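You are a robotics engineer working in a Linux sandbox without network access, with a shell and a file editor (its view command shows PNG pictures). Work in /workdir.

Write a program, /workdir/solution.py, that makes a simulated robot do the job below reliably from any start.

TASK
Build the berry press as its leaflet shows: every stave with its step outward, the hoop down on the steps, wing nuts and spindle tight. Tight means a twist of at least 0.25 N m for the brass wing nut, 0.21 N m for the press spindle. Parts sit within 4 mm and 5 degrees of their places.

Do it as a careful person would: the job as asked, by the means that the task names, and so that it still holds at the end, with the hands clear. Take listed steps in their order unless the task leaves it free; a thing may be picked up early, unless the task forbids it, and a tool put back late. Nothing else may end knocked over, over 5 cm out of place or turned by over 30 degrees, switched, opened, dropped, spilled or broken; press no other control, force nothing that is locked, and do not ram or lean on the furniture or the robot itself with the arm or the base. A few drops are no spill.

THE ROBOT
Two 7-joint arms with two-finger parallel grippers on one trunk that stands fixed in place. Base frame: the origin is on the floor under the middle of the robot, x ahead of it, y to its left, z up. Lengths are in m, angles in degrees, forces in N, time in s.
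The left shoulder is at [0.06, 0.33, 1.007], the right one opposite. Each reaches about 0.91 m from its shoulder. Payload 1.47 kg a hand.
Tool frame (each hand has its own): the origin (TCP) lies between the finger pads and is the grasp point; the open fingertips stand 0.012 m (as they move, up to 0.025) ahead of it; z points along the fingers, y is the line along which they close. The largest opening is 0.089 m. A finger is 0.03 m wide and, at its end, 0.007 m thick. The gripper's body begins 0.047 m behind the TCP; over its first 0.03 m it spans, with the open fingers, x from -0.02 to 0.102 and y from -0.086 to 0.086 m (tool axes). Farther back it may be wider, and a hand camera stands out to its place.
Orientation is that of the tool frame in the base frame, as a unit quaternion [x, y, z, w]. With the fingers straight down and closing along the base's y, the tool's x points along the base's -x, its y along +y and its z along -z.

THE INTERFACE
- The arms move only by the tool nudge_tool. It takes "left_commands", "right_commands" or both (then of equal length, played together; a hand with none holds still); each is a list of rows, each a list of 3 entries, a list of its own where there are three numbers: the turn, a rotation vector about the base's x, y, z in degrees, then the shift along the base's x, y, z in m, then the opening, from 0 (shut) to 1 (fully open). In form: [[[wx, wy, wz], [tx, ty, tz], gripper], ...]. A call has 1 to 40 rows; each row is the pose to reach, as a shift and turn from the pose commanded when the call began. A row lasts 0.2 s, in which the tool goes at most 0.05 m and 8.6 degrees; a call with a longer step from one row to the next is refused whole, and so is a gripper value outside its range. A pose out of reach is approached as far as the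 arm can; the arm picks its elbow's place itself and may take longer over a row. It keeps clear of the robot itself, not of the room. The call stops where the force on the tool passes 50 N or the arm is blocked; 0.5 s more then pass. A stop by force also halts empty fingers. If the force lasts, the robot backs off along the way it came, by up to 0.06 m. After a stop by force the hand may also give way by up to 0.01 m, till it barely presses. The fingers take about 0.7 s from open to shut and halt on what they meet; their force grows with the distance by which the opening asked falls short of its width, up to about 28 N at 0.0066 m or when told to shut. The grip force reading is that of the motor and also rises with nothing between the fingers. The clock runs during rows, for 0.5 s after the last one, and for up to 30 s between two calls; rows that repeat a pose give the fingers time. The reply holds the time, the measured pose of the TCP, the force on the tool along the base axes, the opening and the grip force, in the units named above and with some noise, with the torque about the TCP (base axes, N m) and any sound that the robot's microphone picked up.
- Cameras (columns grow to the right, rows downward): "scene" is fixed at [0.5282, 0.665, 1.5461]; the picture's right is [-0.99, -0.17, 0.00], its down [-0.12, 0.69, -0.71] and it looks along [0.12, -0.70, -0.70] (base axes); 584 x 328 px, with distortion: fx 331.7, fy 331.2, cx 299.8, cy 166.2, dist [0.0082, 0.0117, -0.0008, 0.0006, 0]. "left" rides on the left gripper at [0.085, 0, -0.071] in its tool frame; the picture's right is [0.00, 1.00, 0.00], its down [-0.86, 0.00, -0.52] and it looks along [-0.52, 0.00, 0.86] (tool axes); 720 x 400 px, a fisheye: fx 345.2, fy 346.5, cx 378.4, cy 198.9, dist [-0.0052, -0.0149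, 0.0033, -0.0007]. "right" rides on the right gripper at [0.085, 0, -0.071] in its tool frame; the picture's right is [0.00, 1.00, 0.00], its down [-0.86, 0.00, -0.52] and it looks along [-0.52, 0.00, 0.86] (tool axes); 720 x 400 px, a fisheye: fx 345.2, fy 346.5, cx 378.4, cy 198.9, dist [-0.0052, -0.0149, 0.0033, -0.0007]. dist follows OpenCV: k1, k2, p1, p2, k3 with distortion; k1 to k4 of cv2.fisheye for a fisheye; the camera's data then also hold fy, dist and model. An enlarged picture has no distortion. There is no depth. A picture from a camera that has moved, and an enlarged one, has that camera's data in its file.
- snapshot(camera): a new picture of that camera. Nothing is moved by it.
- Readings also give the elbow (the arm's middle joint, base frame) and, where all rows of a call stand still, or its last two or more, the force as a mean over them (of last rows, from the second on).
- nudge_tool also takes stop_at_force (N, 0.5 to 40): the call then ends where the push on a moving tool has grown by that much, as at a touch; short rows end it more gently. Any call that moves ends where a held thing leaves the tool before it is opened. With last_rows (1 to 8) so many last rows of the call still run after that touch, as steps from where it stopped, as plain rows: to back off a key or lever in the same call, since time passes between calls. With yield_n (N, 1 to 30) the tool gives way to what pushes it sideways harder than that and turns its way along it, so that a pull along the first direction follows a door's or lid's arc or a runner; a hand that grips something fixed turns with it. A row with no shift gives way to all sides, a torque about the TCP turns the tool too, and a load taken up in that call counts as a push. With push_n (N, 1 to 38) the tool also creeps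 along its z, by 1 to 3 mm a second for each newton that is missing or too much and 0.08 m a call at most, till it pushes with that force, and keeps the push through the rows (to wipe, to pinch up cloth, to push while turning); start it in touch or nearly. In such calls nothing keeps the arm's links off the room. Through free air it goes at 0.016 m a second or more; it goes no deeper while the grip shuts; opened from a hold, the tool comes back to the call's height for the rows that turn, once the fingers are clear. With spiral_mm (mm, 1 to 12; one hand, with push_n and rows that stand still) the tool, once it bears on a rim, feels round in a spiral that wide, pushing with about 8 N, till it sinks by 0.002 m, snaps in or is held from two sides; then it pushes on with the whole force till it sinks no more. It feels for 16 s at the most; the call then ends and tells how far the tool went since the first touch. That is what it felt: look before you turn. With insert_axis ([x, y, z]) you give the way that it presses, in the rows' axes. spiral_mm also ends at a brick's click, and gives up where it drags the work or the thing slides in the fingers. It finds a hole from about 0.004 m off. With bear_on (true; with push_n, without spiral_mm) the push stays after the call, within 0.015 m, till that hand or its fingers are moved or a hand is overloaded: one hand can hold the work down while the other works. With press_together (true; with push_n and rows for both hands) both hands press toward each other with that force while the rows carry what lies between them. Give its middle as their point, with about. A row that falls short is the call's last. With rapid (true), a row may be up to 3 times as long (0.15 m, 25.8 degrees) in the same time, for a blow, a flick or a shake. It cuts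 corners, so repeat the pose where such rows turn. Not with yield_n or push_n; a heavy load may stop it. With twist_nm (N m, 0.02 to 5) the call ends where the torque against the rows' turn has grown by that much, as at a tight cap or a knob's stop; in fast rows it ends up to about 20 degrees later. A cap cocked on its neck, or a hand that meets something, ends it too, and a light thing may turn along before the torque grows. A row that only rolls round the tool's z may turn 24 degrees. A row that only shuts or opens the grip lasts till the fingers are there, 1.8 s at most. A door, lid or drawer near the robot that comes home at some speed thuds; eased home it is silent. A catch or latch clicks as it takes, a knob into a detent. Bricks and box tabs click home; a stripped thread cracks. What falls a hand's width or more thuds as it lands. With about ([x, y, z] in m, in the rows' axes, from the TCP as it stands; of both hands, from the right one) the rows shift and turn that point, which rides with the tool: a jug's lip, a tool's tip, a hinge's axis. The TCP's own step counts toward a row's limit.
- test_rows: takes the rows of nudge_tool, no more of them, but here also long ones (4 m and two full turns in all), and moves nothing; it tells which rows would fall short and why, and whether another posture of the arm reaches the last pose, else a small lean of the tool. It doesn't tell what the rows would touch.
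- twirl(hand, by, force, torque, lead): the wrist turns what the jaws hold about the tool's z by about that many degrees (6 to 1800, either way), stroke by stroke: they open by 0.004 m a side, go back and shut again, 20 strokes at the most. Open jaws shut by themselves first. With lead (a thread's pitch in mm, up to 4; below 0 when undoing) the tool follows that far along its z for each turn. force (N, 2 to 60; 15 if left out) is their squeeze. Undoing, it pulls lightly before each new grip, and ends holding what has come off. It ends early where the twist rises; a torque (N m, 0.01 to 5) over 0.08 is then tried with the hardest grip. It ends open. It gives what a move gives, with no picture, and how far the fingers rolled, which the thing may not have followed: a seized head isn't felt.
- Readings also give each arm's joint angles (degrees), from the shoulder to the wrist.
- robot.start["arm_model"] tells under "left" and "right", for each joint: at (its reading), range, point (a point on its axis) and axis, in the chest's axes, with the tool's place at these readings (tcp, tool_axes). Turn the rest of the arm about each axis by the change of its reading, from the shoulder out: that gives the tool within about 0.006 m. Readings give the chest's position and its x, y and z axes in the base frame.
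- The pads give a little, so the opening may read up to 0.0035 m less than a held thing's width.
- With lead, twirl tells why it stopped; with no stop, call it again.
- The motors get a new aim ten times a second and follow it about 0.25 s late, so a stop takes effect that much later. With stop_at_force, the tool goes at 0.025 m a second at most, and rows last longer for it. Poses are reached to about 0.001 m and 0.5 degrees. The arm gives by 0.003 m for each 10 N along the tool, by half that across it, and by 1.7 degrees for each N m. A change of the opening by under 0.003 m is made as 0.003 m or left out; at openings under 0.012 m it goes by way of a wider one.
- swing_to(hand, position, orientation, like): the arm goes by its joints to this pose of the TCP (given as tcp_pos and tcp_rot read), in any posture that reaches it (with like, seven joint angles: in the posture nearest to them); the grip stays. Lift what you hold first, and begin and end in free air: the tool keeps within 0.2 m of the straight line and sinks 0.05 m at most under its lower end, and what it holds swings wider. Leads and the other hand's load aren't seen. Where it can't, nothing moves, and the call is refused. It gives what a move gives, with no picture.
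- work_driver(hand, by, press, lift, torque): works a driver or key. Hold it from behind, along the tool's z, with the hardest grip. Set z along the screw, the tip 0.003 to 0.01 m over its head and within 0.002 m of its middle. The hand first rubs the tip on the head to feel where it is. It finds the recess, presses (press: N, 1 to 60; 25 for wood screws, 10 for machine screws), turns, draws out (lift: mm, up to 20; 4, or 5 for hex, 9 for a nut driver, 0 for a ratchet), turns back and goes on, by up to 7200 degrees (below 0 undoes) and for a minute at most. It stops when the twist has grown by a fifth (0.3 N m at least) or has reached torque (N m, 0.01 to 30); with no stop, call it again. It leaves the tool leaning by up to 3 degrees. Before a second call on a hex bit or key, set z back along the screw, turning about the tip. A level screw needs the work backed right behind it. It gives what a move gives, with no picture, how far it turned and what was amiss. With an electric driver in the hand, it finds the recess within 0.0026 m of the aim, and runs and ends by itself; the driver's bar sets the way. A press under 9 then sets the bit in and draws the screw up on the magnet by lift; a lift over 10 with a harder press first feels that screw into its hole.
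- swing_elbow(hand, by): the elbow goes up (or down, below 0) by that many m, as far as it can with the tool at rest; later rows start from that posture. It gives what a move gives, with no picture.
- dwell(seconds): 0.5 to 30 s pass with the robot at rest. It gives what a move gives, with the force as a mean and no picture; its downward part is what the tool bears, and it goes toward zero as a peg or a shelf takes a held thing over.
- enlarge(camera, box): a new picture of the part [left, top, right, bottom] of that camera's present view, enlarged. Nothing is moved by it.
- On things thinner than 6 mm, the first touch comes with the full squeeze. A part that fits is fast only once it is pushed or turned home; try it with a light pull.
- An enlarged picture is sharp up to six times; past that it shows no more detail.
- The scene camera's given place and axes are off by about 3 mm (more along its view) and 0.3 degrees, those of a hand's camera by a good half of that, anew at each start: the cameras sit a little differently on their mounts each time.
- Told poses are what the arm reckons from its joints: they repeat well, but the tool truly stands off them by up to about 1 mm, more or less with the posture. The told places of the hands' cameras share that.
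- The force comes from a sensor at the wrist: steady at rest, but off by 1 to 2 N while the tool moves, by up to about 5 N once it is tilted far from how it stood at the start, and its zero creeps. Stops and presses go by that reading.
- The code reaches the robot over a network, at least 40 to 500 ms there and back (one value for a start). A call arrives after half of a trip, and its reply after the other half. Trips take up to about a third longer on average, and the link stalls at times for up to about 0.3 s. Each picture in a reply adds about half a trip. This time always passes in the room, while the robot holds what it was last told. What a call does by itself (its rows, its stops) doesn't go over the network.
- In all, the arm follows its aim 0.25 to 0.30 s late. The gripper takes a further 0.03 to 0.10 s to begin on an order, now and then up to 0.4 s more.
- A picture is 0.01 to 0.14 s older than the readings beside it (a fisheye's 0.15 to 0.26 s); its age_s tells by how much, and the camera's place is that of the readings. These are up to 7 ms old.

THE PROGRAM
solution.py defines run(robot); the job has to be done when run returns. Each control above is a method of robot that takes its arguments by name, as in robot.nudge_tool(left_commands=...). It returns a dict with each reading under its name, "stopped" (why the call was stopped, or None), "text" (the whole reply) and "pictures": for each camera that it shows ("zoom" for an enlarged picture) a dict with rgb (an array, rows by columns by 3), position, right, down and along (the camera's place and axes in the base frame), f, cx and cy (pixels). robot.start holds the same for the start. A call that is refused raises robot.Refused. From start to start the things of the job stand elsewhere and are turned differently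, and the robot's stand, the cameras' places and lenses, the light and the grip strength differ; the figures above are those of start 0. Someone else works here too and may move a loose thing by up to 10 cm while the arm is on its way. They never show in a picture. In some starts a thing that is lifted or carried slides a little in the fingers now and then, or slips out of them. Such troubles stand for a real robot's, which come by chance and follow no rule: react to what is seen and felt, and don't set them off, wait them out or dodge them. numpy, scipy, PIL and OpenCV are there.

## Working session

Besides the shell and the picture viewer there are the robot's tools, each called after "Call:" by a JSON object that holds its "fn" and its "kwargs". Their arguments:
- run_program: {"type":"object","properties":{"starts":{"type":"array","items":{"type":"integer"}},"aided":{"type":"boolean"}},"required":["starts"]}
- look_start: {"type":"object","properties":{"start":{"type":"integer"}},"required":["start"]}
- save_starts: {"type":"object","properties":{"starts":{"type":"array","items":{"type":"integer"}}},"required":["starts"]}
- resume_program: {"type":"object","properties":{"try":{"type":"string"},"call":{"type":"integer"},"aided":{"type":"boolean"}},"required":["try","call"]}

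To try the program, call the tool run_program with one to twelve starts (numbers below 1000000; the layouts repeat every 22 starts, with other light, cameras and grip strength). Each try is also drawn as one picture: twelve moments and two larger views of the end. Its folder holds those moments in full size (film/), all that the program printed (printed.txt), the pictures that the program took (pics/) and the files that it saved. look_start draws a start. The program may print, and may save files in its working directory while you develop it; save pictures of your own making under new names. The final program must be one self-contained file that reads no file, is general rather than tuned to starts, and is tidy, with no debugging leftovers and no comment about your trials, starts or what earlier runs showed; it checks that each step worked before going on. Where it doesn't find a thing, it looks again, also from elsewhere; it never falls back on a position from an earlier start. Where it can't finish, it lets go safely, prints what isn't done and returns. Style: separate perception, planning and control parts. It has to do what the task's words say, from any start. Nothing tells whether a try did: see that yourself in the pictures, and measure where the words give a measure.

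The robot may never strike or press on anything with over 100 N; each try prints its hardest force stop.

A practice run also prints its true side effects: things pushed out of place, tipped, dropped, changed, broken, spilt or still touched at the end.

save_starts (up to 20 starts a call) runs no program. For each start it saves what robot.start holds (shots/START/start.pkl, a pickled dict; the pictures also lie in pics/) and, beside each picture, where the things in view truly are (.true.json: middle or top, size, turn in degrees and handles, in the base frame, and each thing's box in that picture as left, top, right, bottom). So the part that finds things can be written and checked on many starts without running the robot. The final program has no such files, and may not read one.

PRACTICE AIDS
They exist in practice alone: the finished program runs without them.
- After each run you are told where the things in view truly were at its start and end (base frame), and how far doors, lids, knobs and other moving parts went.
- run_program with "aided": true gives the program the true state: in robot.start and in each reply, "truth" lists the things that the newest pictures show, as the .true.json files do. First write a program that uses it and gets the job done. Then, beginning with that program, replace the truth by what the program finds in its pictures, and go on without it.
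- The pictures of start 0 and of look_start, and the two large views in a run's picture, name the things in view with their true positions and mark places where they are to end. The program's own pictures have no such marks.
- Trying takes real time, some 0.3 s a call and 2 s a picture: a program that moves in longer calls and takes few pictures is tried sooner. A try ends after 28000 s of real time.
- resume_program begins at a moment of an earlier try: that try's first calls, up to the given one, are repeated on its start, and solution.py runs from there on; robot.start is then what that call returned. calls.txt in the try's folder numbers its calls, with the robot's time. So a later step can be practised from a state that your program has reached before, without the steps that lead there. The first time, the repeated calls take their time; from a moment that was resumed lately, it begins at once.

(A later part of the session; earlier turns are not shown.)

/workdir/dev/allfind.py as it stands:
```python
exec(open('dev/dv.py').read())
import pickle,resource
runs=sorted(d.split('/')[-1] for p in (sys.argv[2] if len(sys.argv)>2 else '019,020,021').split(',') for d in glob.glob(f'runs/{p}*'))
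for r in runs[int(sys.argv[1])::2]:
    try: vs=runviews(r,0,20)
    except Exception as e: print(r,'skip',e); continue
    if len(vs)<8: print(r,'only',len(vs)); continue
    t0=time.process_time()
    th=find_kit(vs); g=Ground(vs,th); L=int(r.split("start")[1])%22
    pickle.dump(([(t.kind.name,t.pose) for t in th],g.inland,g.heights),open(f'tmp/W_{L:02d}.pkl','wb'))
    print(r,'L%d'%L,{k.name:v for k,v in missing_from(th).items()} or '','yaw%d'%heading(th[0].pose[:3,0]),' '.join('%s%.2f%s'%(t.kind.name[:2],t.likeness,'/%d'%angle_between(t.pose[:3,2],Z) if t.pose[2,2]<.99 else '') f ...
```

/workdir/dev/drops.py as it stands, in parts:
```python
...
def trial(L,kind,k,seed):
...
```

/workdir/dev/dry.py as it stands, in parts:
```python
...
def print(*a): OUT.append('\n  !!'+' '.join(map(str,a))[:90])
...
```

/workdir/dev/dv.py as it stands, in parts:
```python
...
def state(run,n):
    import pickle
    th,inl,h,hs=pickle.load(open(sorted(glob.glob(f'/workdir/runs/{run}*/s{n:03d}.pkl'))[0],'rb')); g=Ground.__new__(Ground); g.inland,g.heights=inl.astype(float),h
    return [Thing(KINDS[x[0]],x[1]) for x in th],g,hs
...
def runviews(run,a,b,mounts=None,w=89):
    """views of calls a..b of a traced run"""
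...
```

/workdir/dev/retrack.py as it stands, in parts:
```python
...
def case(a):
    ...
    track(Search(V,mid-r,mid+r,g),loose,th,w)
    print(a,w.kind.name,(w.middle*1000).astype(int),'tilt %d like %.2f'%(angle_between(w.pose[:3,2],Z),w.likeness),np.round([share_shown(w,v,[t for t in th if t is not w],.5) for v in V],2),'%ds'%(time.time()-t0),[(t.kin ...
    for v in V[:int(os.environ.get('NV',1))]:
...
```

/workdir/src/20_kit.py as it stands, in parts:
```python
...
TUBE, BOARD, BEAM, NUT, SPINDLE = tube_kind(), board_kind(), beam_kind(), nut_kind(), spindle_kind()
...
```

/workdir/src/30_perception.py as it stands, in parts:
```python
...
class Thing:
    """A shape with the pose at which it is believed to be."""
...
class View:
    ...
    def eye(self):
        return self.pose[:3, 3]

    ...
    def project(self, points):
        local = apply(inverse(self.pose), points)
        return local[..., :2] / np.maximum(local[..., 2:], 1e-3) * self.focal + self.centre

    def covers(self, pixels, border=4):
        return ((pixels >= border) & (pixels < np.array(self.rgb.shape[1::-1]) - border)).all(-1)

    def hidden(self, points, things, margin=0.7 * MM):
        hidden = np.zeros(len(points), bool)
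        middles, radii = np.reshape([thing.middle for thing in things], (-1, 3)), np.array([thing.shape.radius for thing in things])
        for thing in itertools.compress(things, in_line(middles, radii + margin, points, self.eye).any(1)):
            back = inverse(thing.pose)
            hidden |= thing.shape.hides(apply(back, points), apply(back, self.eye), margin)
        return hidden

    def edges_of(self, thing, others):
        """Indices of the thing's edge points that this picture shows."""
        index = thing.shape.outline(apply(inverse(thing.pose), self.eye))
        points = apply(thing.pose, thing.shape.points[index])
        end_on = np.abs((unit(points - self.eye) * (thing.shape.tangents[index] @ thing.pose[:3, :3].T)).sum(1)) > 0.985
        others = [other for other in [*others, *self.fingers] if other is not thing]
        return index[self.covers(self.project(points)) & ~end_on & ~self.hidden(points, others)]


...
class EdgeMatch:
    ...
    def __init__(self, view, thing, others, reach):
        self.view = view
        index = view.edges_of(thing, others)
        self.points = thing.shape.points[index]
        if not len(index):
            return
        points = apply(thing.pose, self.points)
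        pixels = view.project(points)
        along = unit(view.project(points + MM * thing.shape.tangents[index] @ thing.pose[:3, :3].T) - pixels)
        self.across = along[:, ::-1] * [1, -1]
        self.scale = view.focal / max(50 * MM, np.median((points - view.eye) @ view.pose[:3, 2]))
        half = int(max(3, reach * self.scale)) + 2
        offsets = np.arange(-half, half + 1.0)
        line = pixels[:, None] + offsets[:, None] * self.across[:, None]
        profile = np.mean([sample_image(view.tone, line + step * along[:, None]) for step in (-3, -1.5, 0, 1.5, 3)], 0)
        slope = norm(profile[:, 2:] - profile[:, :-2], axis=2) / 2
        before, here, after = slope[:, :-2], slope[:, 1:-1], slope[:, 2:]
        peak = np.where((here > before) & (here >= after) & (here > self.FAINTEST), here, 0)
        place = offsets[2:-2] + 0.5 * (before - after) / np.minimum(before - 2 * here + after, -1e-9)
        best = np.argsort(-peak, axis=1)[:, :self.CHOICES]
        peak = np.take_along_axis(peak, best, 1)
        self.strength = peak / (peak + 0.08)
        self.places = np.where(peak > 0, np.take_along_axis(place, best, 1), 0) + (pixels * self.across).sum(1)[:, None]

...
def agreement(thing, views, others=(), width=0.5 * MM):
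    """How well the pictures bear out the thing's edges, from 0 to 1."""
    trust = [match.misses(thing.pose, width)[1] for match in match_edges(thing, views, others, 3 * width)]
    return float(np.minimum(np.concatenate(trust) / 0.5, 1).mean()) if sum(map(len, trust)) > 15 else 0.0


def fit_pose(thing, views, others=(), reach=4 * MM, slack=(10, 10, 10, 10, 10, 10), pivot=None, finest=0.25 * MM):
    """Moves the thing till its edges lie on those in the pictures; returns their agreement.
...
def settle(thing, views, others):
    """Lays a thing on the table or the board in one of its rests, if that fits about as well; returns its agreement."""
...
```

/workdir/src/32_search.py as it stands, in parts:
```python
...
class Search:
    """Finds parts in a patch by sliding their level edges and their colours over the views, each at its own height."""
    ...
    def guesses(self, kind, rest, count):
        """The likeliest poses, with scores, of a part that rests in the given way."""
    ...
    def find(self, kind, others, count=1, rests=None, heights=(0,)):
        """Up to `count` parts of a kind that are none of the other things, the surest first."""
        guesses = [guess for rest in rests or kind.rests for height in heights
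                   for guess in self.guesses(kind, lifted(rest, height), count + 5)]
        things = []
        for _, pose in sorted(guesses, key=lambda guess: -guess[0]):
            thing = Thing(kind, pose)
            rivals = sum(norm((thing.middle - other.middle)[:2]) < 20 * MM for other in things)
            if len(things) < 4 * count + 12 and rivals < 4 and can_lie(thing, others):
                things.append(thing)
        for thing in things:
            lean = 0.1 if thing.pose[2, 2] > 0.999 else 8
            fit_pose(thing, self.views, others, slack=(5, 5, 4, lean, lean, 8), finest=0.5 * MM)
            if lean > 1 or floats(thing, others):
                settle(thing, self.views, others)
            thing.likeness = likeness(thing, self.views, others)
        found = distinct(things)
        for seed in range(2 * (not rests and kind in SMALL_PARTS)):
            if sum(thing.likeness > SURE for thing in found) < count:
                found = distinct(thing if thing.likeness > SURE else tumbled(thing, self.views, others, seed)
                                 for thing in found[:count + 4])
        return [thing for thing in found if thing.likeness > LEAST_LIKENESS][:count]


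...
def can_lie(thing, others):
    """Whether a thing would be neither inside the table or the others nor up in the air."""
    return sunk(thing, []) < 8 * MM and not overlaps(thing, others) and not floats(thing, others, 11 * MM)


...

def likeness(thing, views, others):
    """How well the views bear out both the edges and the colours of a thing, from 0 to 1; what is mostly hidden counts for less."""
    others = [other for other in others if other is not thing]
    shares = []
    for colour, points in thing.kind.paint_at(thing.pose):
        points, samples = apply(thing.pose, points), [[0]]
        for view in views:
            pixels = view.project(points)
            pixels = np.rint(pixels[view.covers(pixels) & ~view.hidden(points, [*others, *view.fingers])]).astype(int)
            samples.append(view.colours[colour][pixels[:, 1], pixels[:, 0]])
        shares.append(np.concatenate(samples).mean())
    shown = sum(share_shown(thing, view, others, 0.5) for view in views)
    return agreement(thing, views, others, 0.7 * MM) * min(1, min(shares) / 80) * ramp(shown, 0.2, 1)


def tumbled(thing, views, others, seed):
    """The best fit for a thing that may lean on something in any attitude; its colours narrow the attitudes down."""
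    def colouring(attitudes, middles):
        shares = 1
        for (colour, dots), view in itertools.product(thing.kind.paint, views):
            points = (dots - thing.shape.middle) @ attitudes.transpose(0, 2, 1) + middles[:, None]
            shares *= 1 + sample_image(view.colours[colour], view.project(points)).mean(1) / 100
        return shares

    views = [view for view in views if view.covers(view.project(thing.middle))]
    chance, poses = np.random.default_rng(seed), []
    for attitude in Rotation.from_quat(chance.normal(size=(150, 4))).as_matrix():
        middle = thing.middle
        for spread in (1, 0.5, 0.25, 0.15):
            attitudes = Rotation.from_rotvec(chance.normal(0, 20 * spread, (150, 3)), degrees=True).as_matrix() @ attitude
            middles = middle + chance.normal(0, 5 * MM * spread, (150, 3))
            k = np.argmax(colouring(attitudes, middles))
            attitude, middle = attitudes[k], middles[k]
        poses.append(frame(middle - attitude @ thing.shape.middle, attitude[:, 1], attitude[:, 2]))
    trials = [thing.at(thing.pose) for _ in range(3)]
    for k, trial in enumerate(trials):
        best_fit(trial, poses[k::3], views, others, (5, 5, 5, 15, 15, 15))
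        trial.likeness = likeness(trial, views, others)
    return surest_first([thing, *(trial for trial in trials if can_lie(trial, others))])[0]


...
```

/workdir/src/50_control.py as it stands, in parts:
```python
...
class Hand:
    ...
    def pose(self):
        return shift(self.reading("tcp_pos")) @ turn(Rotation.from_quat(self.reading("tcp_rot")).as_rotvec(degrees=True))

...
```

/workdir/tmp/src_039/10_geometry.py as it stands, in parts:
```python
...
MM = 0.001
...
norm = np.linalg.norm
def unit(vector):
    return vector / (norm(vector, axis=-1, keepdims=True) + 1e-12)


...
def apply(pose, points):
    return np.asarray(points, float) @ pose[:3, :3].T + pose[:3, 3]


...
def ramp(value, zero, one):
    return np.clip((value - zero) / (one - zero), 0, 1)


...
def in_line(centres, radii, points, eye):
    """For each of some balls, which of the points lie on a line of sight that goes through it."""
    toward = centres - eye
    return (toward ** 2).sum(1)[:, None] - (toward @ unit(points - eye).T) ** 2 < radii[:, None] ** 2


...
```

```bash
cd /workdir && python - <<'E'
p='src/30_perception.py'; s=open(p).read()
old="""        return index[self.covers(self.project(points)) & ~end_on & ~self.hidden(points, others)]
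"""
new=old+"""
    def trace(self, thing, index):
        \"\"\"The pixels of some edge points of a thing, and the directions in which the edges run there.\"\"\"
        points = apply(thing.pose, thing.shape.points[index])
        pixels = self.project(points)
        return pixels, unit(self.project(points + MM * thing.shape.tangents[index] @ thing.pose[:3, :3].T) - pixels)
"""
assert old in s; s=s.replace(old,new)
old="""        points = apply(thing.pose, self.points)
        pixels = view.project(points)
        along = unit(view.project(points + MM * thing.shape.tangents[index] @ thing.pose[:3, :3].T) - pixels)
        self.across = along[:, ::-1] * [1, -1]
        self.scale = view.focal / max(50 * MM, np.median((points - view.eye) @ view.pose[:3, 2]))
"""
new="""        pixels, along = view.trace(thing, index)
        self.across = along[:, ::-1] * [1, -1]
        self.scale = view.focal / max(50 * MM, np.median((apply(thing.pose, self.points) - view.eye) @ view.pose[:3, 2]))
"""
assert old in s; s=s.replace(old,new)
open(p,'w').write(s)
p='src/32_search.py'; s=open(p).read()
old='''def likeness(thing, views, others):
'''
new='''def novelty(thing, views, others):
    """From 1 for a thing that has its edges to itself in the views, to 0 for one that borrows them from the other things."""
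    borrowed = [[False]]
    for view in views:
        pixels, along = view.trace(thing, view.edges_of(thing, others))
        borrowed.append(np.zeros(len(pixels), bool))
        for other in view.things_near(apply(thing.pose, thing.shape.corners), others, 5 * MM):
            known, known_along = view.trace(other, view.edges_of(other, []))
            apart_by = known - pixels[:, None]
            across = np.abs((apart_by * along[:, None, ::-1] * [1, -1]).sum(2))
            borrowed[-1] |= ((across < 2) & (norm(apart_by, axis=2) < 4) & (np.abs(along @ known_along.T) > 0.95)).any(1)
    return ramp(np.concatenate(borrowed).mean(), 0.9, 0.2)


'''+old
assert old in s; s=s.replace(old,new)
open(p,'w').write(s)
E
grep -n "def in_line" -A12 src/10_geometry.py; grep -n "def unit" -A4 src/10_geometry.py; grep -n "def ramp" -A4 src/10_geometry.py
```

```text
148:def in_line(centres, radii, points, eye):
149-    """For each of some balls, which of the points lie on a line of sight that goes through it."""
150-    toward = centres - eye
151-    return (toward ** 2).sum(1)[:, None] - (toward @ unit(points - eye).T) ** 2 < radii[:, None] ** 2
152-
153-
154-class Solid:
155-    """A convex body: its face planes, its edges with the normals on either side, and its surface triangles."""
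156-
157-    def __init__(self, corners):
158-        hull = ConvexHull(corners)
159-        self.corners = corners[hull.vertices]
160-        self.centre = self.corners.mean(0)
27:def unit(vector):
28-    return vector / (norm(vector, axis=-1, keepdims=True) + 1e-12)
29-
30-
31-def turn(vector):
107:def ramp(value, zero, one):
108-    return np.clip((value - zero) / (one - zero), 0, 1)
109-
110-
111-def is_upright(pose):
```

```bash
cd /workdir && python - <<'E'
p='src/30_perception.py'; s=open(p).read()
old="""    def hidden(self, points, things, margin=0.7 * MM):
        hidden = np.zeros(len(points), bool)
        middles, radii = np.reshape([thing.middle for thing in things], (-1, 3)), np.array([thing.shape.radius for thing in things])
        for thing in itertools.compress(things, in_line(middles, radii + margin, points, self.eye).any(1)):
"""
new="""    def things_toward(self, points, things, margin):
        \"\"\"Those of the things that may come within a margin of the lines of sight to the points.\"\"\"
        middles, radii = np.reshape([thing.middle for thing in things], (-1, 3)), np.array([thing.shape.radius for thing in things])
        return itertools.compress(things, in_line(middles, radii + margin, points, self.eye).any(1))

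    def hidden(self, points, things, margin=0.7 * MM):
        hidden = np.zeros(len(points), bool)
        for thing in self.things_toward(points, things, margin):
"""
assert old in s; s=s.replace(old,new); open(p,'w').write(s)
p='src/32_search.py'; s=open(p).read()
s=s.replace("view.things_near(apply(thing.pose, thing.shape.corners), others, 5 * MM)","view.things_toward([thing.middle], others, thing.shape.radius)")
open(p,'w').write(s)
E
cat > tmp/nov.py <<'E'
exec(open('dev/dv.py').read())
import pickle
# novelty of true things in initial surveys
for r in sys.argv[1:]:
    vs=runviews(r,0,20); th,g,hs=state(r,20)
    print(r,' '.join('%s%.2f'%(t.kind.name[:2],novelty(t,vs,[o for o in th if o is not t])) for t in th))
E
OMP_NUM_THREADS=1 python tmp/nov.py 043_start1 043_start12 043_start16 043_start19 043_start4 043_start9
sed -i "s/'tilt %d like %.2f'%(angle_between(w.pose\[:3,2\],Z),w.likeness)/'tilt %d like %.2f nov %.2f'%(angle_between(w.pose[:3,2],Z),w.likeness,novelty(w,V,[t for t in th if t is not w]))/" dev/retrack.py
export OMP_NUM_THREADS=1
(OUT=m python dev/retrack.py 1:194 12:79 12:100 12:277 12:350 > tmp/a.txt 2>&1 &) ; OUT=m2 python dev/retrack.py 9:293 9:299 4:482 16:422 1:163 12:214 > tmp/b.txt 2>&1; sleep 5; cat tmp/a.txt tmp/b.txt
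```

```text
043_start1 pa1.00 ho1.00 pl1.00 be1.00 ra1.00 st1.00 st1.00 st1.00 st1.00 st1.00 st1.00 ra1.00 st1.00 st1.00 st1.00 st1.00 st1.00 st1.00 bo1.00 tu1.00 tu1.00 sp1.00 wi1.00 wi1.00
043_start12 pa1.00 ho1.00 pl1.00 be1.00 ra1.00 st1.00 st1.00 st1.00 st1.00 st1.00 st1.00 ra1.00 st1.00 st1.00 st1.00 st1.00 st1.00 st1.00 bo1.00 tu1.00 tu1.00 sp1.00 wi1.00 wi1.00
043_start16 pa1.00 ho1.00 pl1.00 be1.00 ra1.00 st1.00 st1.00 st1.00 st1.00 st1.00 st1.00 ra1.00 st1.00 st1.00 st1.00 st1.00 st1.00 st1.00 bo1.00 tu1.00 tu1.00 sp1.00 wi1.00 wi1.00
043_start19 pa1.00 ho1.00 pl1.00 be1.00 ra1.00 st1.00 st1.00 st1.00 st1.00 st1.00 st1.00 ra1.00 st1.00 st1.00 st1.00 st1.00 st1.00 st1.00 bo1.00 tu1.00 tu1.00 sp1.00 wi1.00 wi1.00
043_start4 pa1.00 ho1.00 pl1.00 be1.00 ra1.00 st1.00 st1.00 st1.00 st1.00 st1.00 st1.00 ra1.00 st1.00 st1.00 st1.00 st1.00 st1.00 st1.00 bo1.00 tu1.00 tu1.00 sp1.00 wi1.00 wi1.00
043_start9 pa1.00 ho1.00 pl1.00 be1.00 ra1.00 st1.00 st1.00 st1.00 st1.00 st1.00 st1.00 ra1.00 st1.00 st1.00 st1.00 st1.00 st1.00 st1.00 bo1.00 tu1.00 tu1.00 sp1.00 wi1.00 wi1.00
1:194 stave [728  76 783] tilt 90 like 0.52 nov 0.59 [0.57 0.5 ] 21s []
12:79 stave [591 -85 815] tilt 26 like 0.56 nov 0.85 [0.54 0.4 ] 18s [('stave', 125, 0.57)]
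12:100 stave [644 172 771] tilt 89 like 0.53 nov 0.49 [0.5  0.44] 18s []
12:277 stave [784 157 779] tilt 90 like 0.56 nov 0.49 [0.58 0.49] 15s []
12:350 stave [727 145 855] tilt 73 like 0.43 nov 0.64 [0.51 0.98] 11s []
9:293 stave [ 619 -125  818] tilt 148 like 0.63 nov 0.37 [0.63 0.51] 25s []
9:299 stave [ 608 -128  776] tilt 73 like 0.55 nov 0.48 [0.58 0.61] 20s []
4:482 tube [ 704 -176  743] tilt 90 like 0.53 nov 1.00 [0.91 0.87] 17s []
16:422 tube [495 -69 790] tilt 38 like 0.44 nov 1.00 [0.85 0.12] 20s []
1:163 stave [ 652 -177  775] tilt 94 like 0.95 nov 1.00 [0.65 0.68] 14s []
12:214 stave [ 610 -166  800] tilt 0 like 0.93 nov 1.00 [0.51 0.  ] 5s [('stave', 335, 0.58)]
```

```bash
cd /workdir && python - <<'E'
p='src/32_search.py'; s=open(p).read()
old="            thing.likeness = likeness(thing, self.views, others)\n"
assert old in s; s=s.replace(old,"            thing.likeness = likeness(thing, self.views, others) * novelty(thing, self.views, others)\n")
old="        trial.likeness = likeness(trial, views, others)\n"
assert old in s; s=s.replace(old,"        trial.likeness = likeness(trial, views, others) * novelty(trial, views, others)\n")
open(p,'w').write(s)
E
export OMP_NUM_THREADS=1
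(OUT=m python dev/retrack.py 1:99 1:163 1:194 1:233 1:339 12:79 12:100 12:214 12:246 12:277 12:350 1:503 1:533 1:427 1:395 > tmp/a.txt 2>&1 &) ; OUT=m2 python dev/retrack.py 9:68 9:130 9:176 9:223 9:255 9:293 9:299 4:67 4:223 4:550 16:83 16:165 19:115 19:237 19:362 > tmp/b.txt 2>&1; sleep 25; cat tmp/a.txt tmp/b.txt
```

```text
1:99 stave [574 289 800] tilt 0 like 0.93 nov 1.00 [0.   0.36] 3s []
1:163 stave [ 652 -177  775] tilt 94 like 0.95 nov 1.00 [0.65 0.68] 16s []
1:194 stave [575 336 801] tilt 0 like -0.00 nov 1.00 [0.05 0.  ] 21s []
1:233 stave [ 544 -226  800] tilt 0 like 0.87 nov 1.00 [0.4  0.58] 6s []
1:339 stave [560 247 771] tilt 89 like 0.83 nov 1.00 [0.76 0.63] 9s []
12:79 stave [591 -85 815] tilt 26 like 0.48 nov 0.85 [0.54 0.4 ] 28s [('stave', 341, 0.59)]
12:100 stave [614 284 800] tilt 0 like -0.00 nov 1.00 [0. 0.] 20s []
12:214 stave [ 610 -166  800] tilt 0 like 0.93 nov 1.00 [0.51 0.  ] 13s [('stave', 380, 0.62)]
12:246 stave [ 609 -166  800] tilt 0 like 0.79 nov 1.00 [0.39 0.17] 27s []
12:277 stave [ 625 -158  791] tilt 89 like 0.52 nov 0.96 [0.61 0.47] 21s []
12:350 stave [583 -98 766] tilt 91 like 0.58 nov 1.00 [0.57 0.29] 17s []
1:503 tube [ 731 -346  799] tilt 0 like 0.60 nov 1.00 [0.22 0.51] 19s [('wing nut', 569, 0.9)]
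1:533 beam [748 143 754] tilt 0 like 0.92 nov 1.00 [0.89 0.83] 41s []
9:68 stave [687  88 752] tilt 90 like 0.93 nov 1.00 [0.83 0.88] 17s []
9:130 stave [ 628 -137  776] tilt 85 like 0.86 nov 1.00 [0.97 0.84] 20s []
9:176 stave [546 296 800] tilt 0 like 0.17 nov 1.00 [0.04 0.3 ] 25s [('stave', 7, 0.89)]
9:223 stave [ 632 -275  800] tilt 0 like 0.68 nov 1.00 [0.49 0.  ] 6s []
9:255 stave [ 647 -213  778] tilt 61 like 0.43 nov 0.96 [0.62 0.42] 28s []
9:293 stave [ 641 -219  798] tilt 90 like 0.47 nov 0.95 [0.72 0.5 ] 31s []
9:299 stave [ 578 -285  800] tilt 0 like 0.28 nov 1.00 [0.46 0.42] 22s []
4:67 stave [745 239 747] tilt 89 like 0.94 nov 1.00 [0.73 0.91] 19s []
4:223 stave [ 584 -178  800] tilt 0 like 0.67 nov 1.00 [0.45 0.  ] 5s []
4:550 beam [701 209 754] tilt 1 like 0.00 nov 1.00 [0.94 1.  ] 31s []
16:83 stave [551 144 800] tilt 0 like 0.72 nov 1.00 [0.39 0.47] 3s []
16:165 stave [ 613 -219  799] tilt 0 like 0.70 nov 1.00 [0.51 0.39] 4s []
19:115 stave [568 249 800] tilt 0 like 0.59 nov 1.00 [0.39 0.  ] 2s []
19:237 stave [ 560 -234  799] tilt 0 like 0.75 nov 1.00 [0.38 0.52] 3s []
19:362 tube [498 -55 810] tilt 152 like 0.49 nov 1.00 [0.76 0.27] 22s []
```

View /workdir/tmp/m2.png

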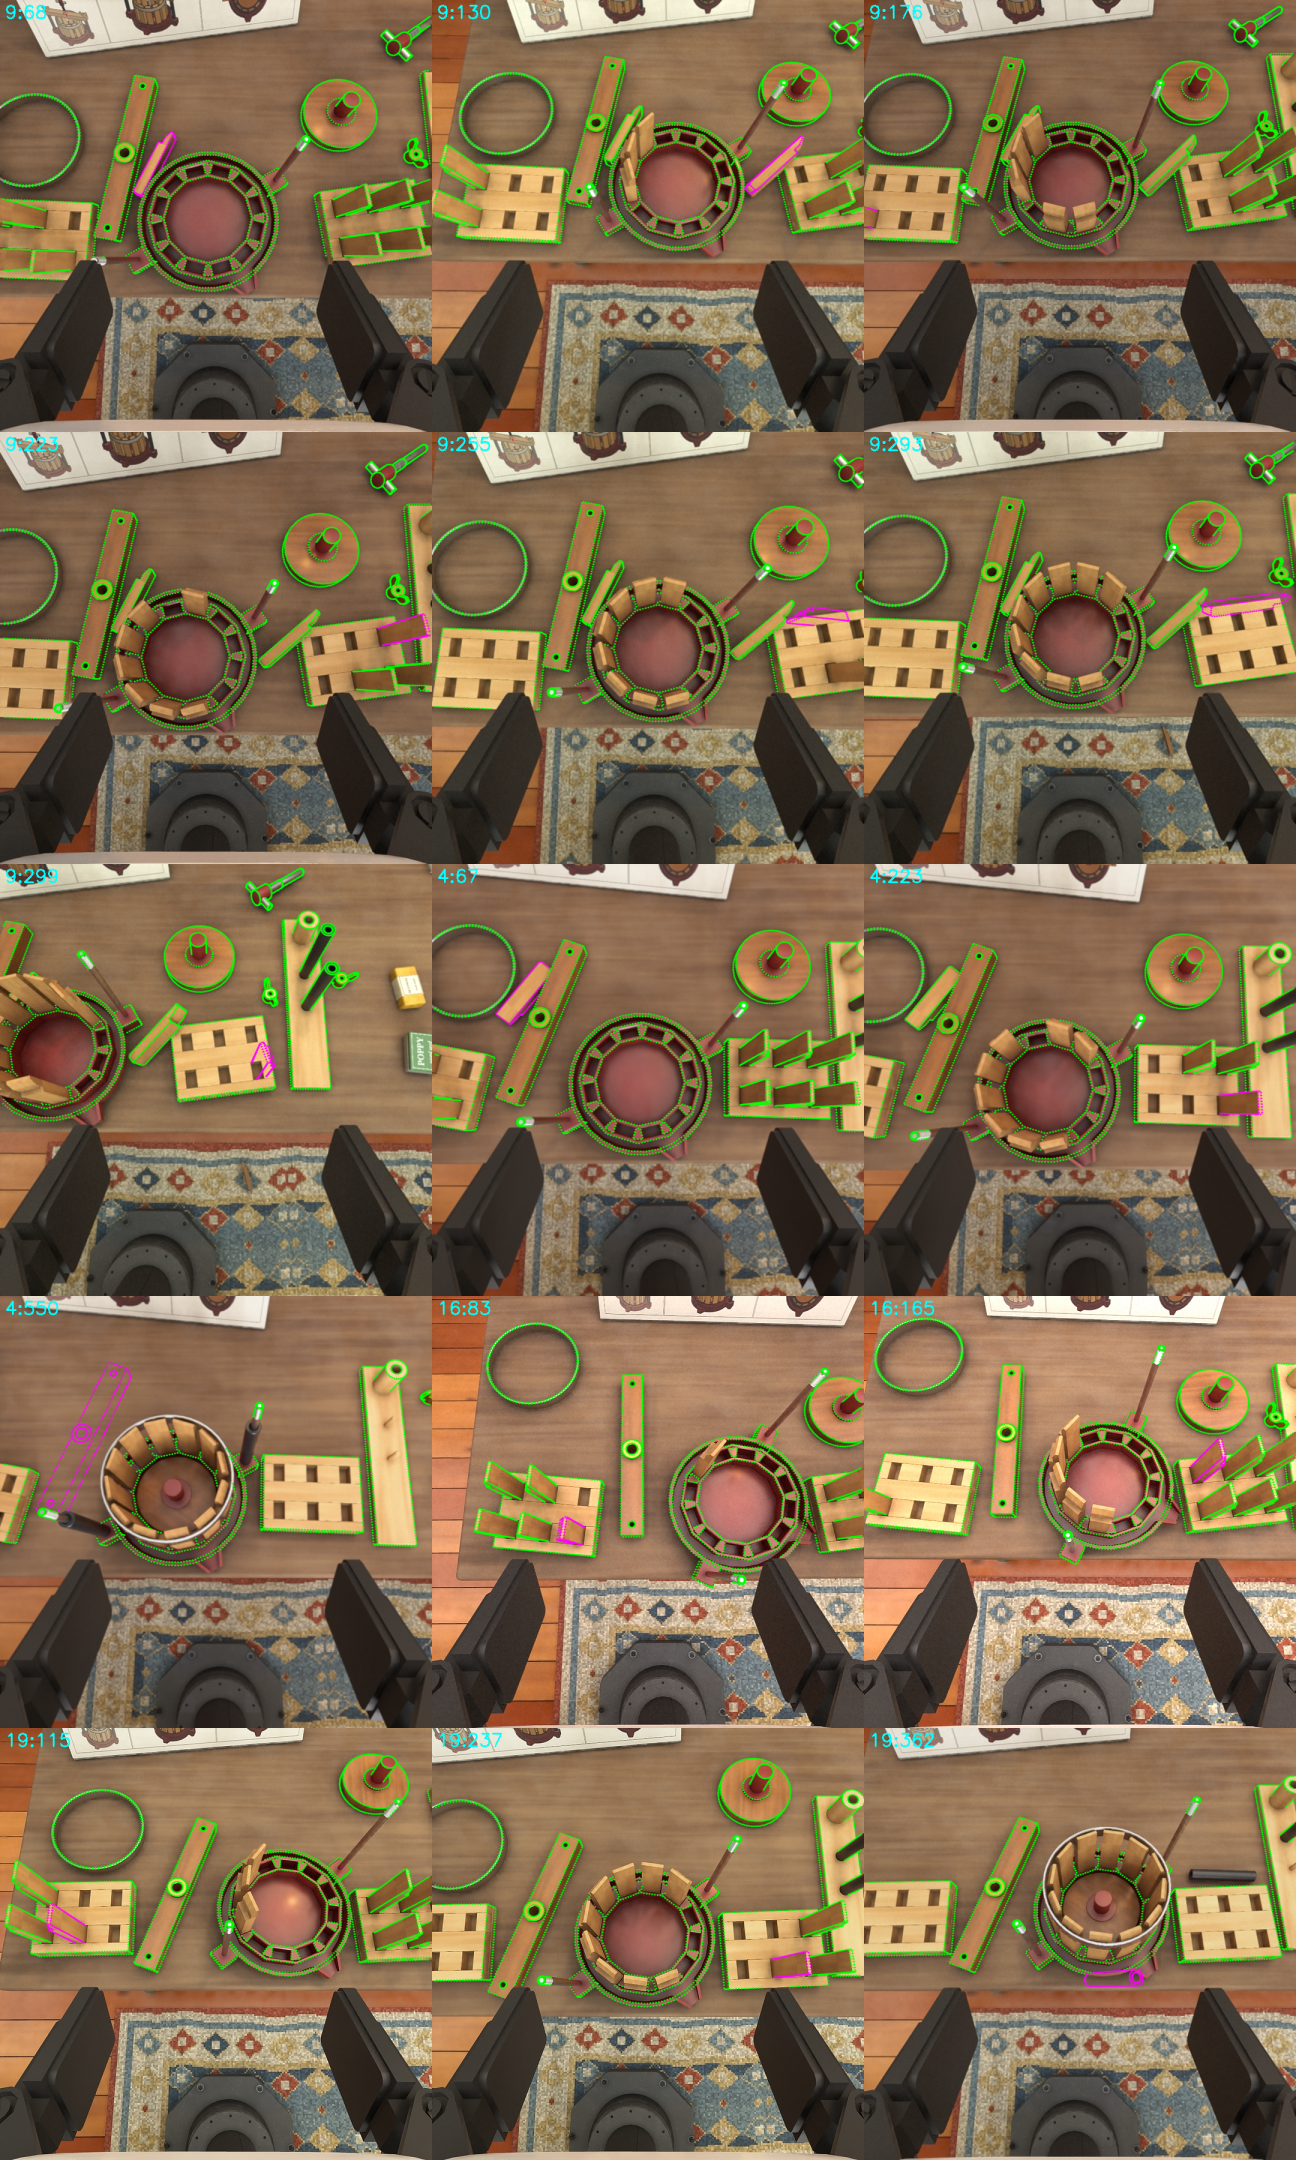

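View /workdir/tmp/m.png

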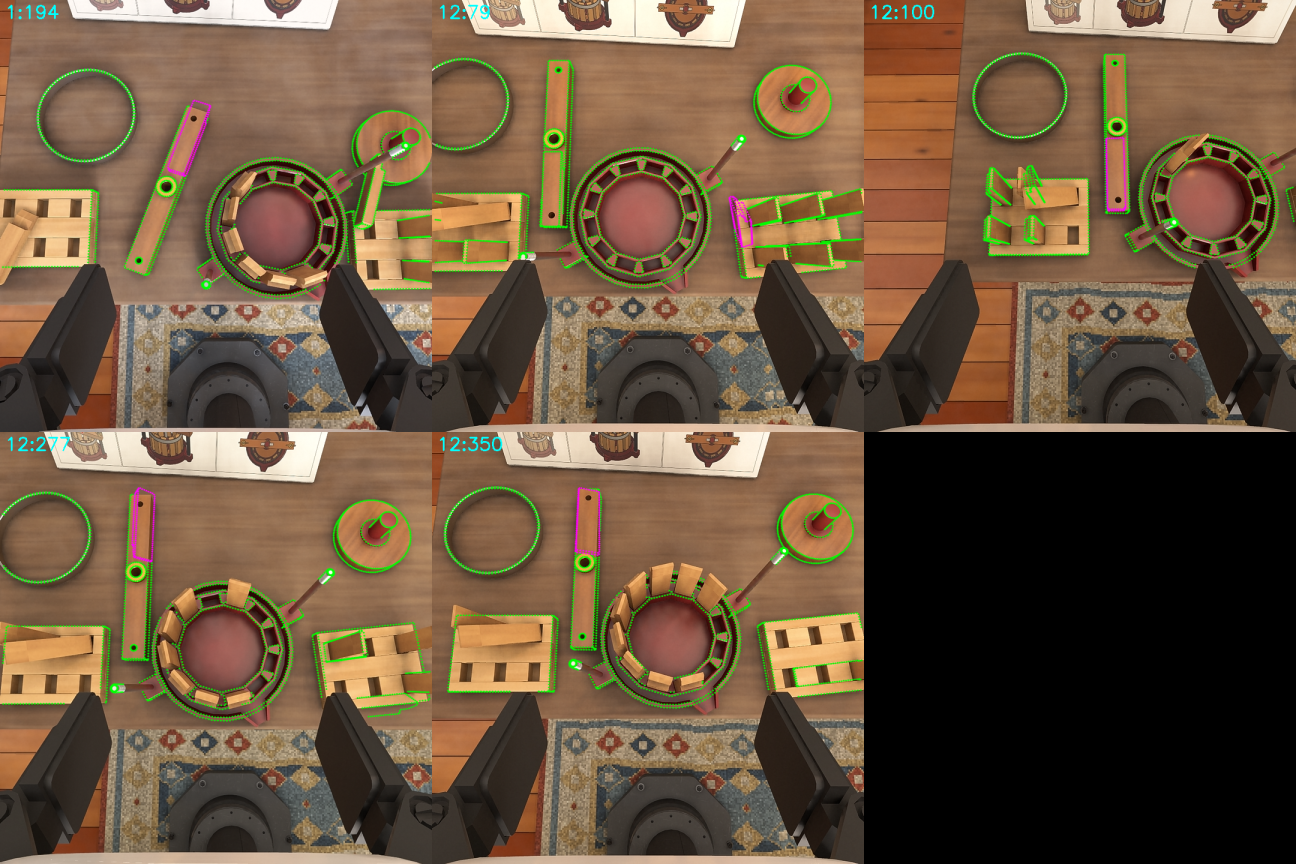

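```bash
cd /workdir && cat tmp/a.txt | tail -3; cat > tmp/e20.py <<'E'
__name__='x'
exec(open('dev/retrack.py').read())
w,V,loose,th,g=case('19:362'); print(len(V),[v.eye.round(3) for v in V]); mid=np.mean([v.eye for v in V],0)+X*.04; r=.27
print('patch',mid-r,mid+r)
others=[t for t in th if t is not w]
for S in (Search(V,mid-r,mid+r,g),Search(V,mid-.4,mid+.4,g)):
    for sc,p in S.guesses(TUBE,TUBE.rests[1],6):
        t=Thing(TUBE,p); cl=can_lie(t,others); fit_pose(t,V,others,slack=(5,5,4,8,8,8),finest=.5*MM); settle(t,V,others)
        print('%.2f'%sc,(t.middle*1000).astype(int),cl,'ag %.2f like %.2f nov %.2f'%(agreement(t,V,others,.7*MM),likeness(t,V,others),novelty(t,V,others)))
    print()
E
OMP_NUM_THREADS=1 python tmp/e20.py; sed -n 517,540p runs/043_start19/log.txt | cut -c1-220
```

```text
12:350 stave [583 -98 766] tilt 91 like 0.58 nov 1.00 [0.57 0.29] 17s []
1:503 tube [ 731 -346  799] tilt 0 like 0.60 nov 1.00 [0.22 0.51] 19s [('wing nut', 569, 0.9)]
1:533 beam [748 143 754] tilt 0 like 0.92 nov 1.00 [0.89 0.83] 41s []
2 [array([ 0.461, -0.018,  1.158]), array([0.558, 0.111, 1.158])]
patch [ 0.27941432 -0.22342434  0.88805758] [0.81941432 0.31657566 1.42805758]
0.24 [503 -61 748] True ag 0.37 like 0.22 nov 1.00
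0.24 [507 -67 748] True ag 0.14 like 0.10 nov 1.00
0.24 [579  31 748] False ag 0.22 like 0.00 nov 1.00
0.24 [563  19 748] False ag 0.23 like 0.00 nov 1.00
0.24 [503 -51 748] True ag 0.33 like 0.18 nov 1.00
0.24 [504 -41 748] True ag 0.25 like 0.15 nov 1.00

0.41 [ 667 -244  748] True ag 0.61 like 0.61 nov 1.00
0.37 [ 656 -260  748] True ag 0.38 like 0.23 nov 1.00
0.37 [ 598 -316  748] True ag 0.67 like 0.06 nov 0.25
0.36 [933  -4 748] True ag 0.21 like 0.06 nov 1.00
0.35 [ 606 -316  748] True ag 0.60 like 0.07 nov 0.61
0.34 [ 636 -316  748] True ag 0.51 like 0.10 nov 0.70

!! DROP 359 tube (668.1 -319.1 946.8 y-172.0 t0.7)
#360 t878 nudge r 2  (668.0 -319.9 1035.3 y8.0 t0.7) F 0.7 0.3 0.2 M -0.05 0.11 -0.02 w30.4 j7 -8  
   TEXT heard: thud
#361 t883 nudge r 20  (538.1 41.1 1034.9 y126.6 t0.1) F 0.9 -0.1 0.4 M 0.02 0.15 0.00 w30.4 j7 -83  
#362 t884 nudge r 2  (538.2 40.8 1034.9 y126.6 t0.1) F 0.7 -0.2 0.3 M 0.03 0.12 0.00 w0.0 j7 -83  
!! PRINT 362 Setback: the tube slipped out of the fingers.
#363 t890 nudge r 25  (500.0 -420.4 1060.0 y-13.1 t38.5) F 1.1 1.5 1.0 M -0.25 0.23 0.01 w0.0 j7 -35  
#364 t895 nudge l 17  (450.3 -19.3 1049.9 y-0.1 t44.8) F -0.1 -0.4 -0.3 M 0.07 -0.02 0.06 w88.8 j7 52  
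#365 look l [178, 0, 578, 400]
#366 t898 nudge l 9  (537.3 111.0 1051.2 y-0.4 t39.0) F -0.2 -0.2 -0.5 M 0.04 -0.05 0.02 w88.8 j7 33  
#367 look l [178, 0, 578, 400]
    register pan (605.9 -49.9 739.9 y-53.1 t0.0) moved 0.3 -0.5 -0.3 rot 0.0 0.0 0.2 score 0.86  TRUTH d 0.3 0.4 0.4 dyaw -0.1 tilt 0
    seated tube (537.9 39.6 888.5 y-53.0 t0.3) moved -1.1 -0.1 120.7 rot 0.0 -0.3 0.0 score 0.28 0.24 0.35 
    TRACK tube * (533.2 -101.2 909.6 y-11.4 t33.3) moved -123.7 237.5 66.3 like 0.61 
#368 t914 nudge l 13  (500.1 420.0 1060.3 y13.4 t38.2) F 0.0 -0.2 -0.3 M 0.02 0.00 0.02 w88.8 j7 -33  
#369 t918 nudge r 14  (495.9 -160.5 991.1 y-44.0 t12.0) F 0.7 0.5 0.5 M -0.07 0.12 -0.01 w60.1 j7 66  
#370 look r [185, 70, 385, 270]
#371 t921 nudge r 7  (542.9 -108.8 960.8 y-44.0 t11.9) F 0.5 0.6 0.9 M -0.08 0.11 -0.02 w60.1 j7 80  
#372 look r [280, 76, 504, 300]
    refit tube (538.3 -94.7 908.5 y-13.4 t29.6) moved -2.9 1.8 -2.8 rot -3.9 8.6 -5.0 score 0.58 0.50 0.67 
!! PRINT 372 Setback: the tube needs another grasp.
#373 t934 nudge r 15  (500.0 -420.1 1060.0 y-13.0 t38.4) F 1.6 1.2 1.4 M -0.23 0.30 0.07 w60.1 j7 -36  
#374 t939 nudge l 19  (610.3 -85.1 987.8 y-76.9 t17.3) F 0.0 -0.1 0.0 M 0.03 0.02 0.01 w59.6 j7 -31  
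#375 look l [422, 90, 622, 290]
```

```bash
cd /workdir && grep -n "wing nut" runs/043_start1/log.txt | head -14 | cut -c1-200; OMP_NUM_THREADS=1 NV=2 python dev/retrack.py 1:503 12:214
```

```text
22:FOUND [('pan', '(778.4 -17.0 740.8 y-90.9 t0.1)', 0.68), ('hoop', '(777.7 237.8 739.8 y4.3 t0.0)', 0.84), ('plate', '(727.5 -229.0 741.3 y-5.8 t0.0)', 0.66), ('beam', '(592.5 35.6 739.7 y99.0 t0.0)
667:    TRACK wing nut  (727.2 142.7 772.0 y-116.5 t68.7) moved 48.8 563.8 24.2 like 0.63 
712:    TRACK wing nut  (739.3 122.9 776.0 y-163.0 t63.2) moved 2.3 -6.6 5.0 like 0.58 
786:    refit wing nut (729.3 125.9 787.3 y-65.1 t47.3) moved -9.2 -0.2 13.7 rot 17.9 54.8 35.6 score 0.36 0.12 0.57 
787:!! PRINT 558 Setback: the wing nut is not where it was.
792:    TRACK wing nut * (621.1 -35.9 901.9 y-79.4 t76.3) moved -129.8 -174.1 123.2 like 0.60 
798:    refit wing nut (620.5 -34.7 902.8 y-74.0 t80.6) moved -0.8 0.9 0.1 rot -3.4 -5.9 2.1 score 0.40 0.42 0.38 
799:!! PRINT 567 Setback: the wing nut is not where it was.
807:    seated wing nut (542.7 47.7 907.1 y-27.8 t0.0) moved 0.0 -0.0 15.9 rot 0.0 -0.0 28.1 score 0.17 0.13 0.22 
808:    TRACK wing nut * (621.7 -38.5 902.4 y-72.8 t85.2) moved 0.3 -3.0 -1.2 like 0.36 
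827:    TRACK wing nut * (688.0 -424.0 741.3 y170.4 t0.0) moved 77.0 -381.3 -150.6 like 0.79 
838:    refit wing nut (687.7 -423.5 741.2 y171.2 t0.0) moved -0.3 0.5 -0.0 rot -0.0 -0.0 0.9 score 0.99  
844:!! DROP 606 wing nut (678.8 -396.4 946.8 y-6.1 t0.2)
849:!! PRINT 609 Setback: the wing nut slipped out of the fingers.
1:503 tube [ 731 -346  799] tilt 0 like 0.60 nov 1.00 [0.22 0.51] 20s [('wing nut', 569, 0.9)]
12:214 stave [ 610 -166  800] tilt 0 like 0.93 nov 1.00 [0.51 0.  ] 14s [('stave', 380, 0.62)]
```

View /workdir/tmp/m.png

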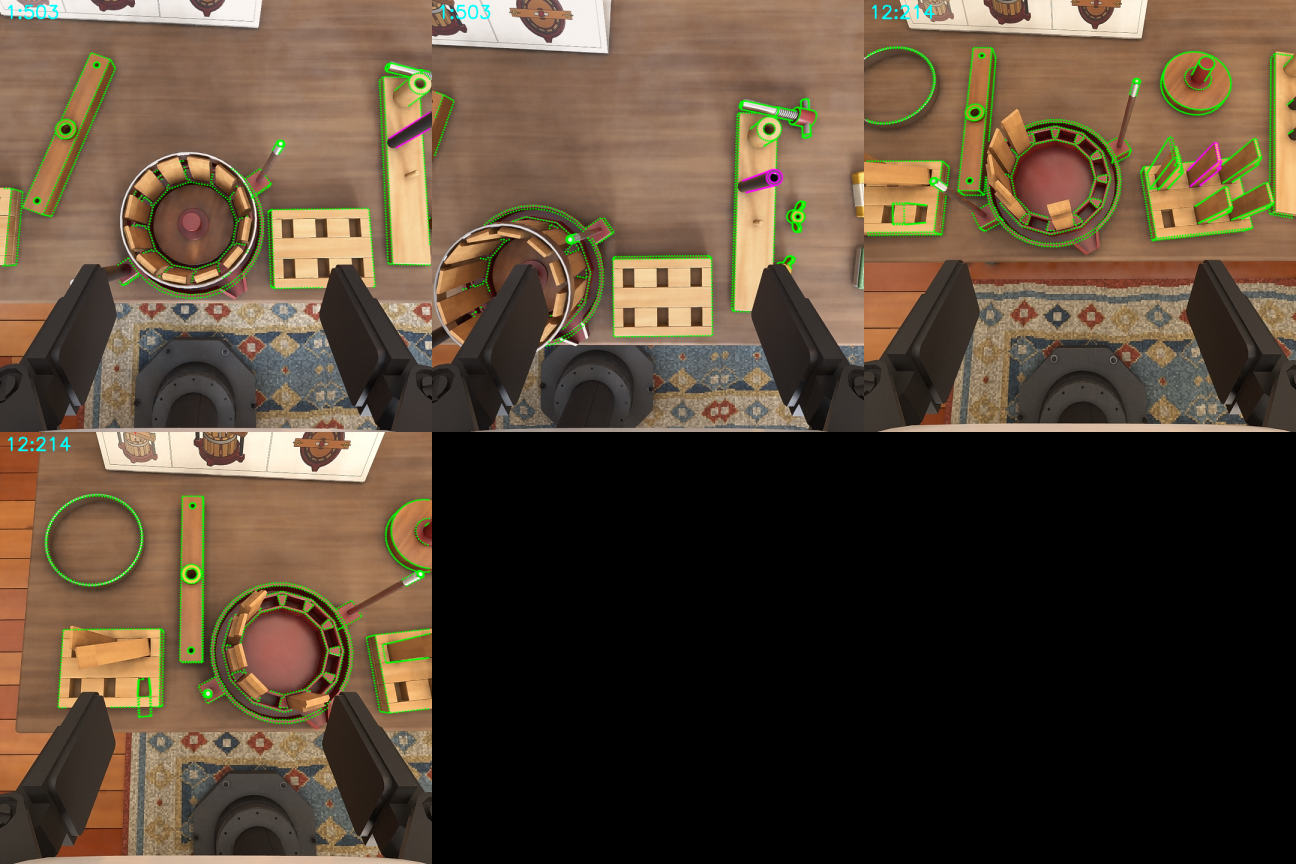

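```bash
cd /workdir && export OMP_NUM_THREADS=1; mkdir -p tmp/Wbak && cp tmp/W_*.pkl tmp/Wbak/; for p in 027 028 030 031 032 033 034 035 036 037 039 040 043; do for d in runs/${p}_*; do echo -n "$(ls $d | wc -l)/$(ls $d/pics 2>/dev/null | wc -l) "; done; echo " <- $p"; done; grep -n "def runviews" -A16 dev/dv.py | cut -c1-200
```

```text
151/256 156/266 161/278 164/282 154/262 160/318 163/280 160/274 159/274  <- 027
160/272 159/268 151/256 118/240 157/266 157/268 210/326 160/272 154/262  <- 028
158/276 206/492 170/296 157/270 151/258 15/30 153/262 190/424 166/288  <- 030
160/278 159/280 154/266 157/274 167/292 156/270 159/276 159/276 152/262  <- 031
188/338 163/288 156/270 165/288 158/274 163/284 159/276 193/354 167/290  <- 032
192/352 156/270 158/274 172/300 163/284 163/286 160/278 163/282 157/270  <- 033
6/290 6/280 6/282 6/274 6/304 6/288 6/272 6/266  <- 034
6/266 6/276 6/268 6/262 6/262 6/276 6/278  <- 035
161/284 172/320 156/272 152/262 158/274 159/276 158/274 161/282 182/330  <- 036
162/288 160/282 161/282 167/292 162/286 173/308 160/284 170/314 168/298  <- 037
6/266 6/288 6/266 6/286 6/342 6/276 6/270 6/296  <- 039
160/282 156/270  <- 040
246/456 259/452 189/318 180/326 192/360 252/424  <- 043
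93:def runviews(run,a,b,mounts=None,w=89):
94-    """views of calls a..b of a traced run"""
95-    import re,pickle
96-    d=sorted(glob.glob(f'/workdir/runs/{run}*'))[0]; fs=sorted(glob.glob(d+'/kept/*zoom.png')); L=[]; W={'l':89,'r':89}
97-    for l in open(d+'/log.txt'):
98-        m=re.match(r'#(\d+) look (.)',l)
99-        if m: L.append((int(m[1]),{'l':'left','r':'right'}[m[2]],W[m[2]]))
100-        m=re.match(r'#\d+ t\d+ \S+ (.) .* w(\S+) j7',l)
101-        if m: W[m[1]]=int(np.clip(round(float(m[2])),1,89))
102-    if mounts is None:
103-        ss=sorted(glob.glob(d+'/s*.pkl'))
104-        if ss: mounts=dict(zip(('left','right'),[h[0] for h in pickle.load(open(ss[0],'rb'))[3]]))
105-        else: mounts={h:finger_mount([f for f,l in zip(fs[:8],L) if l[1]==h],h)[0] for h in('left','right')}
106-    return [hview(f,h,mounts[h],w) for f,(n,h,w) in zip(fs,L) if a<=n<=b]
107-def W_(L):
108-    import pickle
109-    th,inl,h=pickle.load(open(f'/workdir/tmp/W_{L:02d}.pkl','rb')); g=Ground.__new__(Ground); g.inland,g.heights=inl,h
```

```bash
cd /workdir && export OMP_NUM_THREADS=1; (python dev/allfind.py 0 031,032,036,037 > tmp/af0.txt 2>&1 &); timeout 570 python dev/allfind.py 1 031,032,036,037 > tmp/af1.txt 2>&1; cat tmp/af0.txt tmp/af1.txt | sed 's/_start/:/' | sort
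```

```text
031:156 L2  yaw-88 pa0.72 ho0.72 pl0.64 be0.77 ra0.63 ra0.81 bo0.72 tu0.81 tu0.80 sp0.56/85 wi0.79 wi0.74 st 0.64 43s
031:163 L9  yaw-89 pa0.86 ho0.86 pl0.70 be0.90 ra0.81 ra0.74 bo0.81 tu0.88 tu0.83 sp0.60/85 wi0.83 wi0.81 st 0.83 41s
031:167 L13  yaw-88 pa0.84 ho0.79 pl0.64 be0.85 ra0.70 ra0.78 bo0.71 tu0.87 tu0.86 sp0.58/87 wi0.87 wi0.87 st 0.73 41s
031:170 L16  yaw8 pa0.63 ho0.80 pl0.64 be0.83 ra0.78 ra0.70 bo0.89 tu0.79 tu0.77 sp0.59/85 wi0.83 wi0.80 st 0.77 44s
031:171 L17  yaw-99 pa0.79 ho0.78 pl0.65 be0.76 ra0.74 ra0.70 bo0.71 tu0.80 tu0.71 sp0.61/85 wi0.76 wi0.64 st 0.69 41s
031:172 L18  yaw-91 pa0.84 ho0.79 pl0.62 be0.85 ra0.81 ra0.64 bo0.72 tu0.81 tu0.80 sp0.52/93 wi0.81 wi0.69 st 0.70 67s
031:173 L19  yaw-88 pa0.69 ho0.77 pl0.64 be0.87 ra0.76 ra0.59 bo0.77 tu0.84 tu0.74 sp0.55/86 wi0.79 wi0.65 st 0.73 57s
031:174 L20  yaw-86 pa0.76 ho0.81 pl0.70 be0.78 ra0.78 ra0.84 bo0.69 tu0.90 tu0.84 sp0.62/85 wi0.85 wi0.84 st 0.70 41s
031:175 L21  yaw-90 pa0.80 ho0.72 pl0.67 be0.82 ra0.54 ra0.76 bo0.78 tu0.89 tu0.76 sp0.53/87 wi0.85 wi0.76 st 0.72 73s
032:176 L0  yaw-92 pa0.81 ho0.74 pl0.66 be0.88 ra0.77 ra0.78 bo0.66 tu0.90 tu0.79 sp0.73/77 wi0.87 wi0.83/89 st 0.67 44s
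032:177 L1  yaw-91 pa0.77 ho0.74 pl0.70 be0.82 ra0.80 ra0.80 bo0.78 tu0.87 tu0.73 sp0.54/96 wi0.87 wi0.76 st 0.75 65s
032:179 L3  yaw-94 pa0.71 ho0.75 pl0.62 be0.80 ra0.78 ra0.68 bo0.67 tu0.77 tu0.75 sp0.55/85 wi0.73 wi0.61 st 0.72 66s
032:180 L4  yaw-90 pa0.86 ho0.87 pl0.72 be0.92 ra0.76 ra0.79 bo0.77 tu0.84 tu0.83 sp0.52/85 wi0.81 wi0.80 st 0.71 59s
032:181 L5  yaw-93 pa0.82 ho0.74 pl0.66 be0.87 ra0.73 ra0.70 bo0.70 tu0.82 tu0.82 sp0.56/86 wi0.84 wi0.72 st 0.67 48s
032:182 L6  yaw-90 pa0.81 ho0.80 pl0.65 be0.82 ra0.79 ra0.70 bo0.72 tu0.76 tu0.72 sp0.47/92 wi0.77 wi0.66 st 0.69 65s
032:183 L7  yaw-80 pa0.85 ho0.83 pl0.62 be0.93 ra0.69 ra0.79 bo0.74 tu0.79 tu0.78 sp0.63/78 wi0.79 wi0.78 st 0.73 41s
032:184 L8  yaw-97 pa0.81 ho0.74 pl0.61 be0.85 ra0.71 ra0.75 bo0.67 tu0.81 tu0.80 sp0.52/94 wi0.84 wi0.82 st 0.66 59s
032:186 L10  yaw-85 pa0.66 ho0.86 pl0.57 be0.74 ra0.78 ra0.72 bo0.80 tu0.82 tu0.68 sp0.58/85 wi0.81 wi0.72 st 0.76 43s
036:275 L11  yaw-91 pa0.71 ho0.79 pl0.63 be0.76 ra0.85 ra0.69 bo0.78 tu0.87 tu0.86 sp0.58/85 wi0.88 wi0.86 st 0.67 42s
036:279 L15  yaw-90 pa0.72 ho0.68 pl0.65 be0.85 ra0.75 ra0.67 bo0.74 tu0.75 tu0.70 sp0.65/85 wi0.77 wi0.66/47 st 0.74 49s
036:281 L17  yaw-99 pa0.65 ho0.67 pl0.60 be0.76 ra0.78 ra0.66 bo0.72 tu0.79 tu0.78 sp0.57/85 wi0.78 wi0.78 st 0.68 43s
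```

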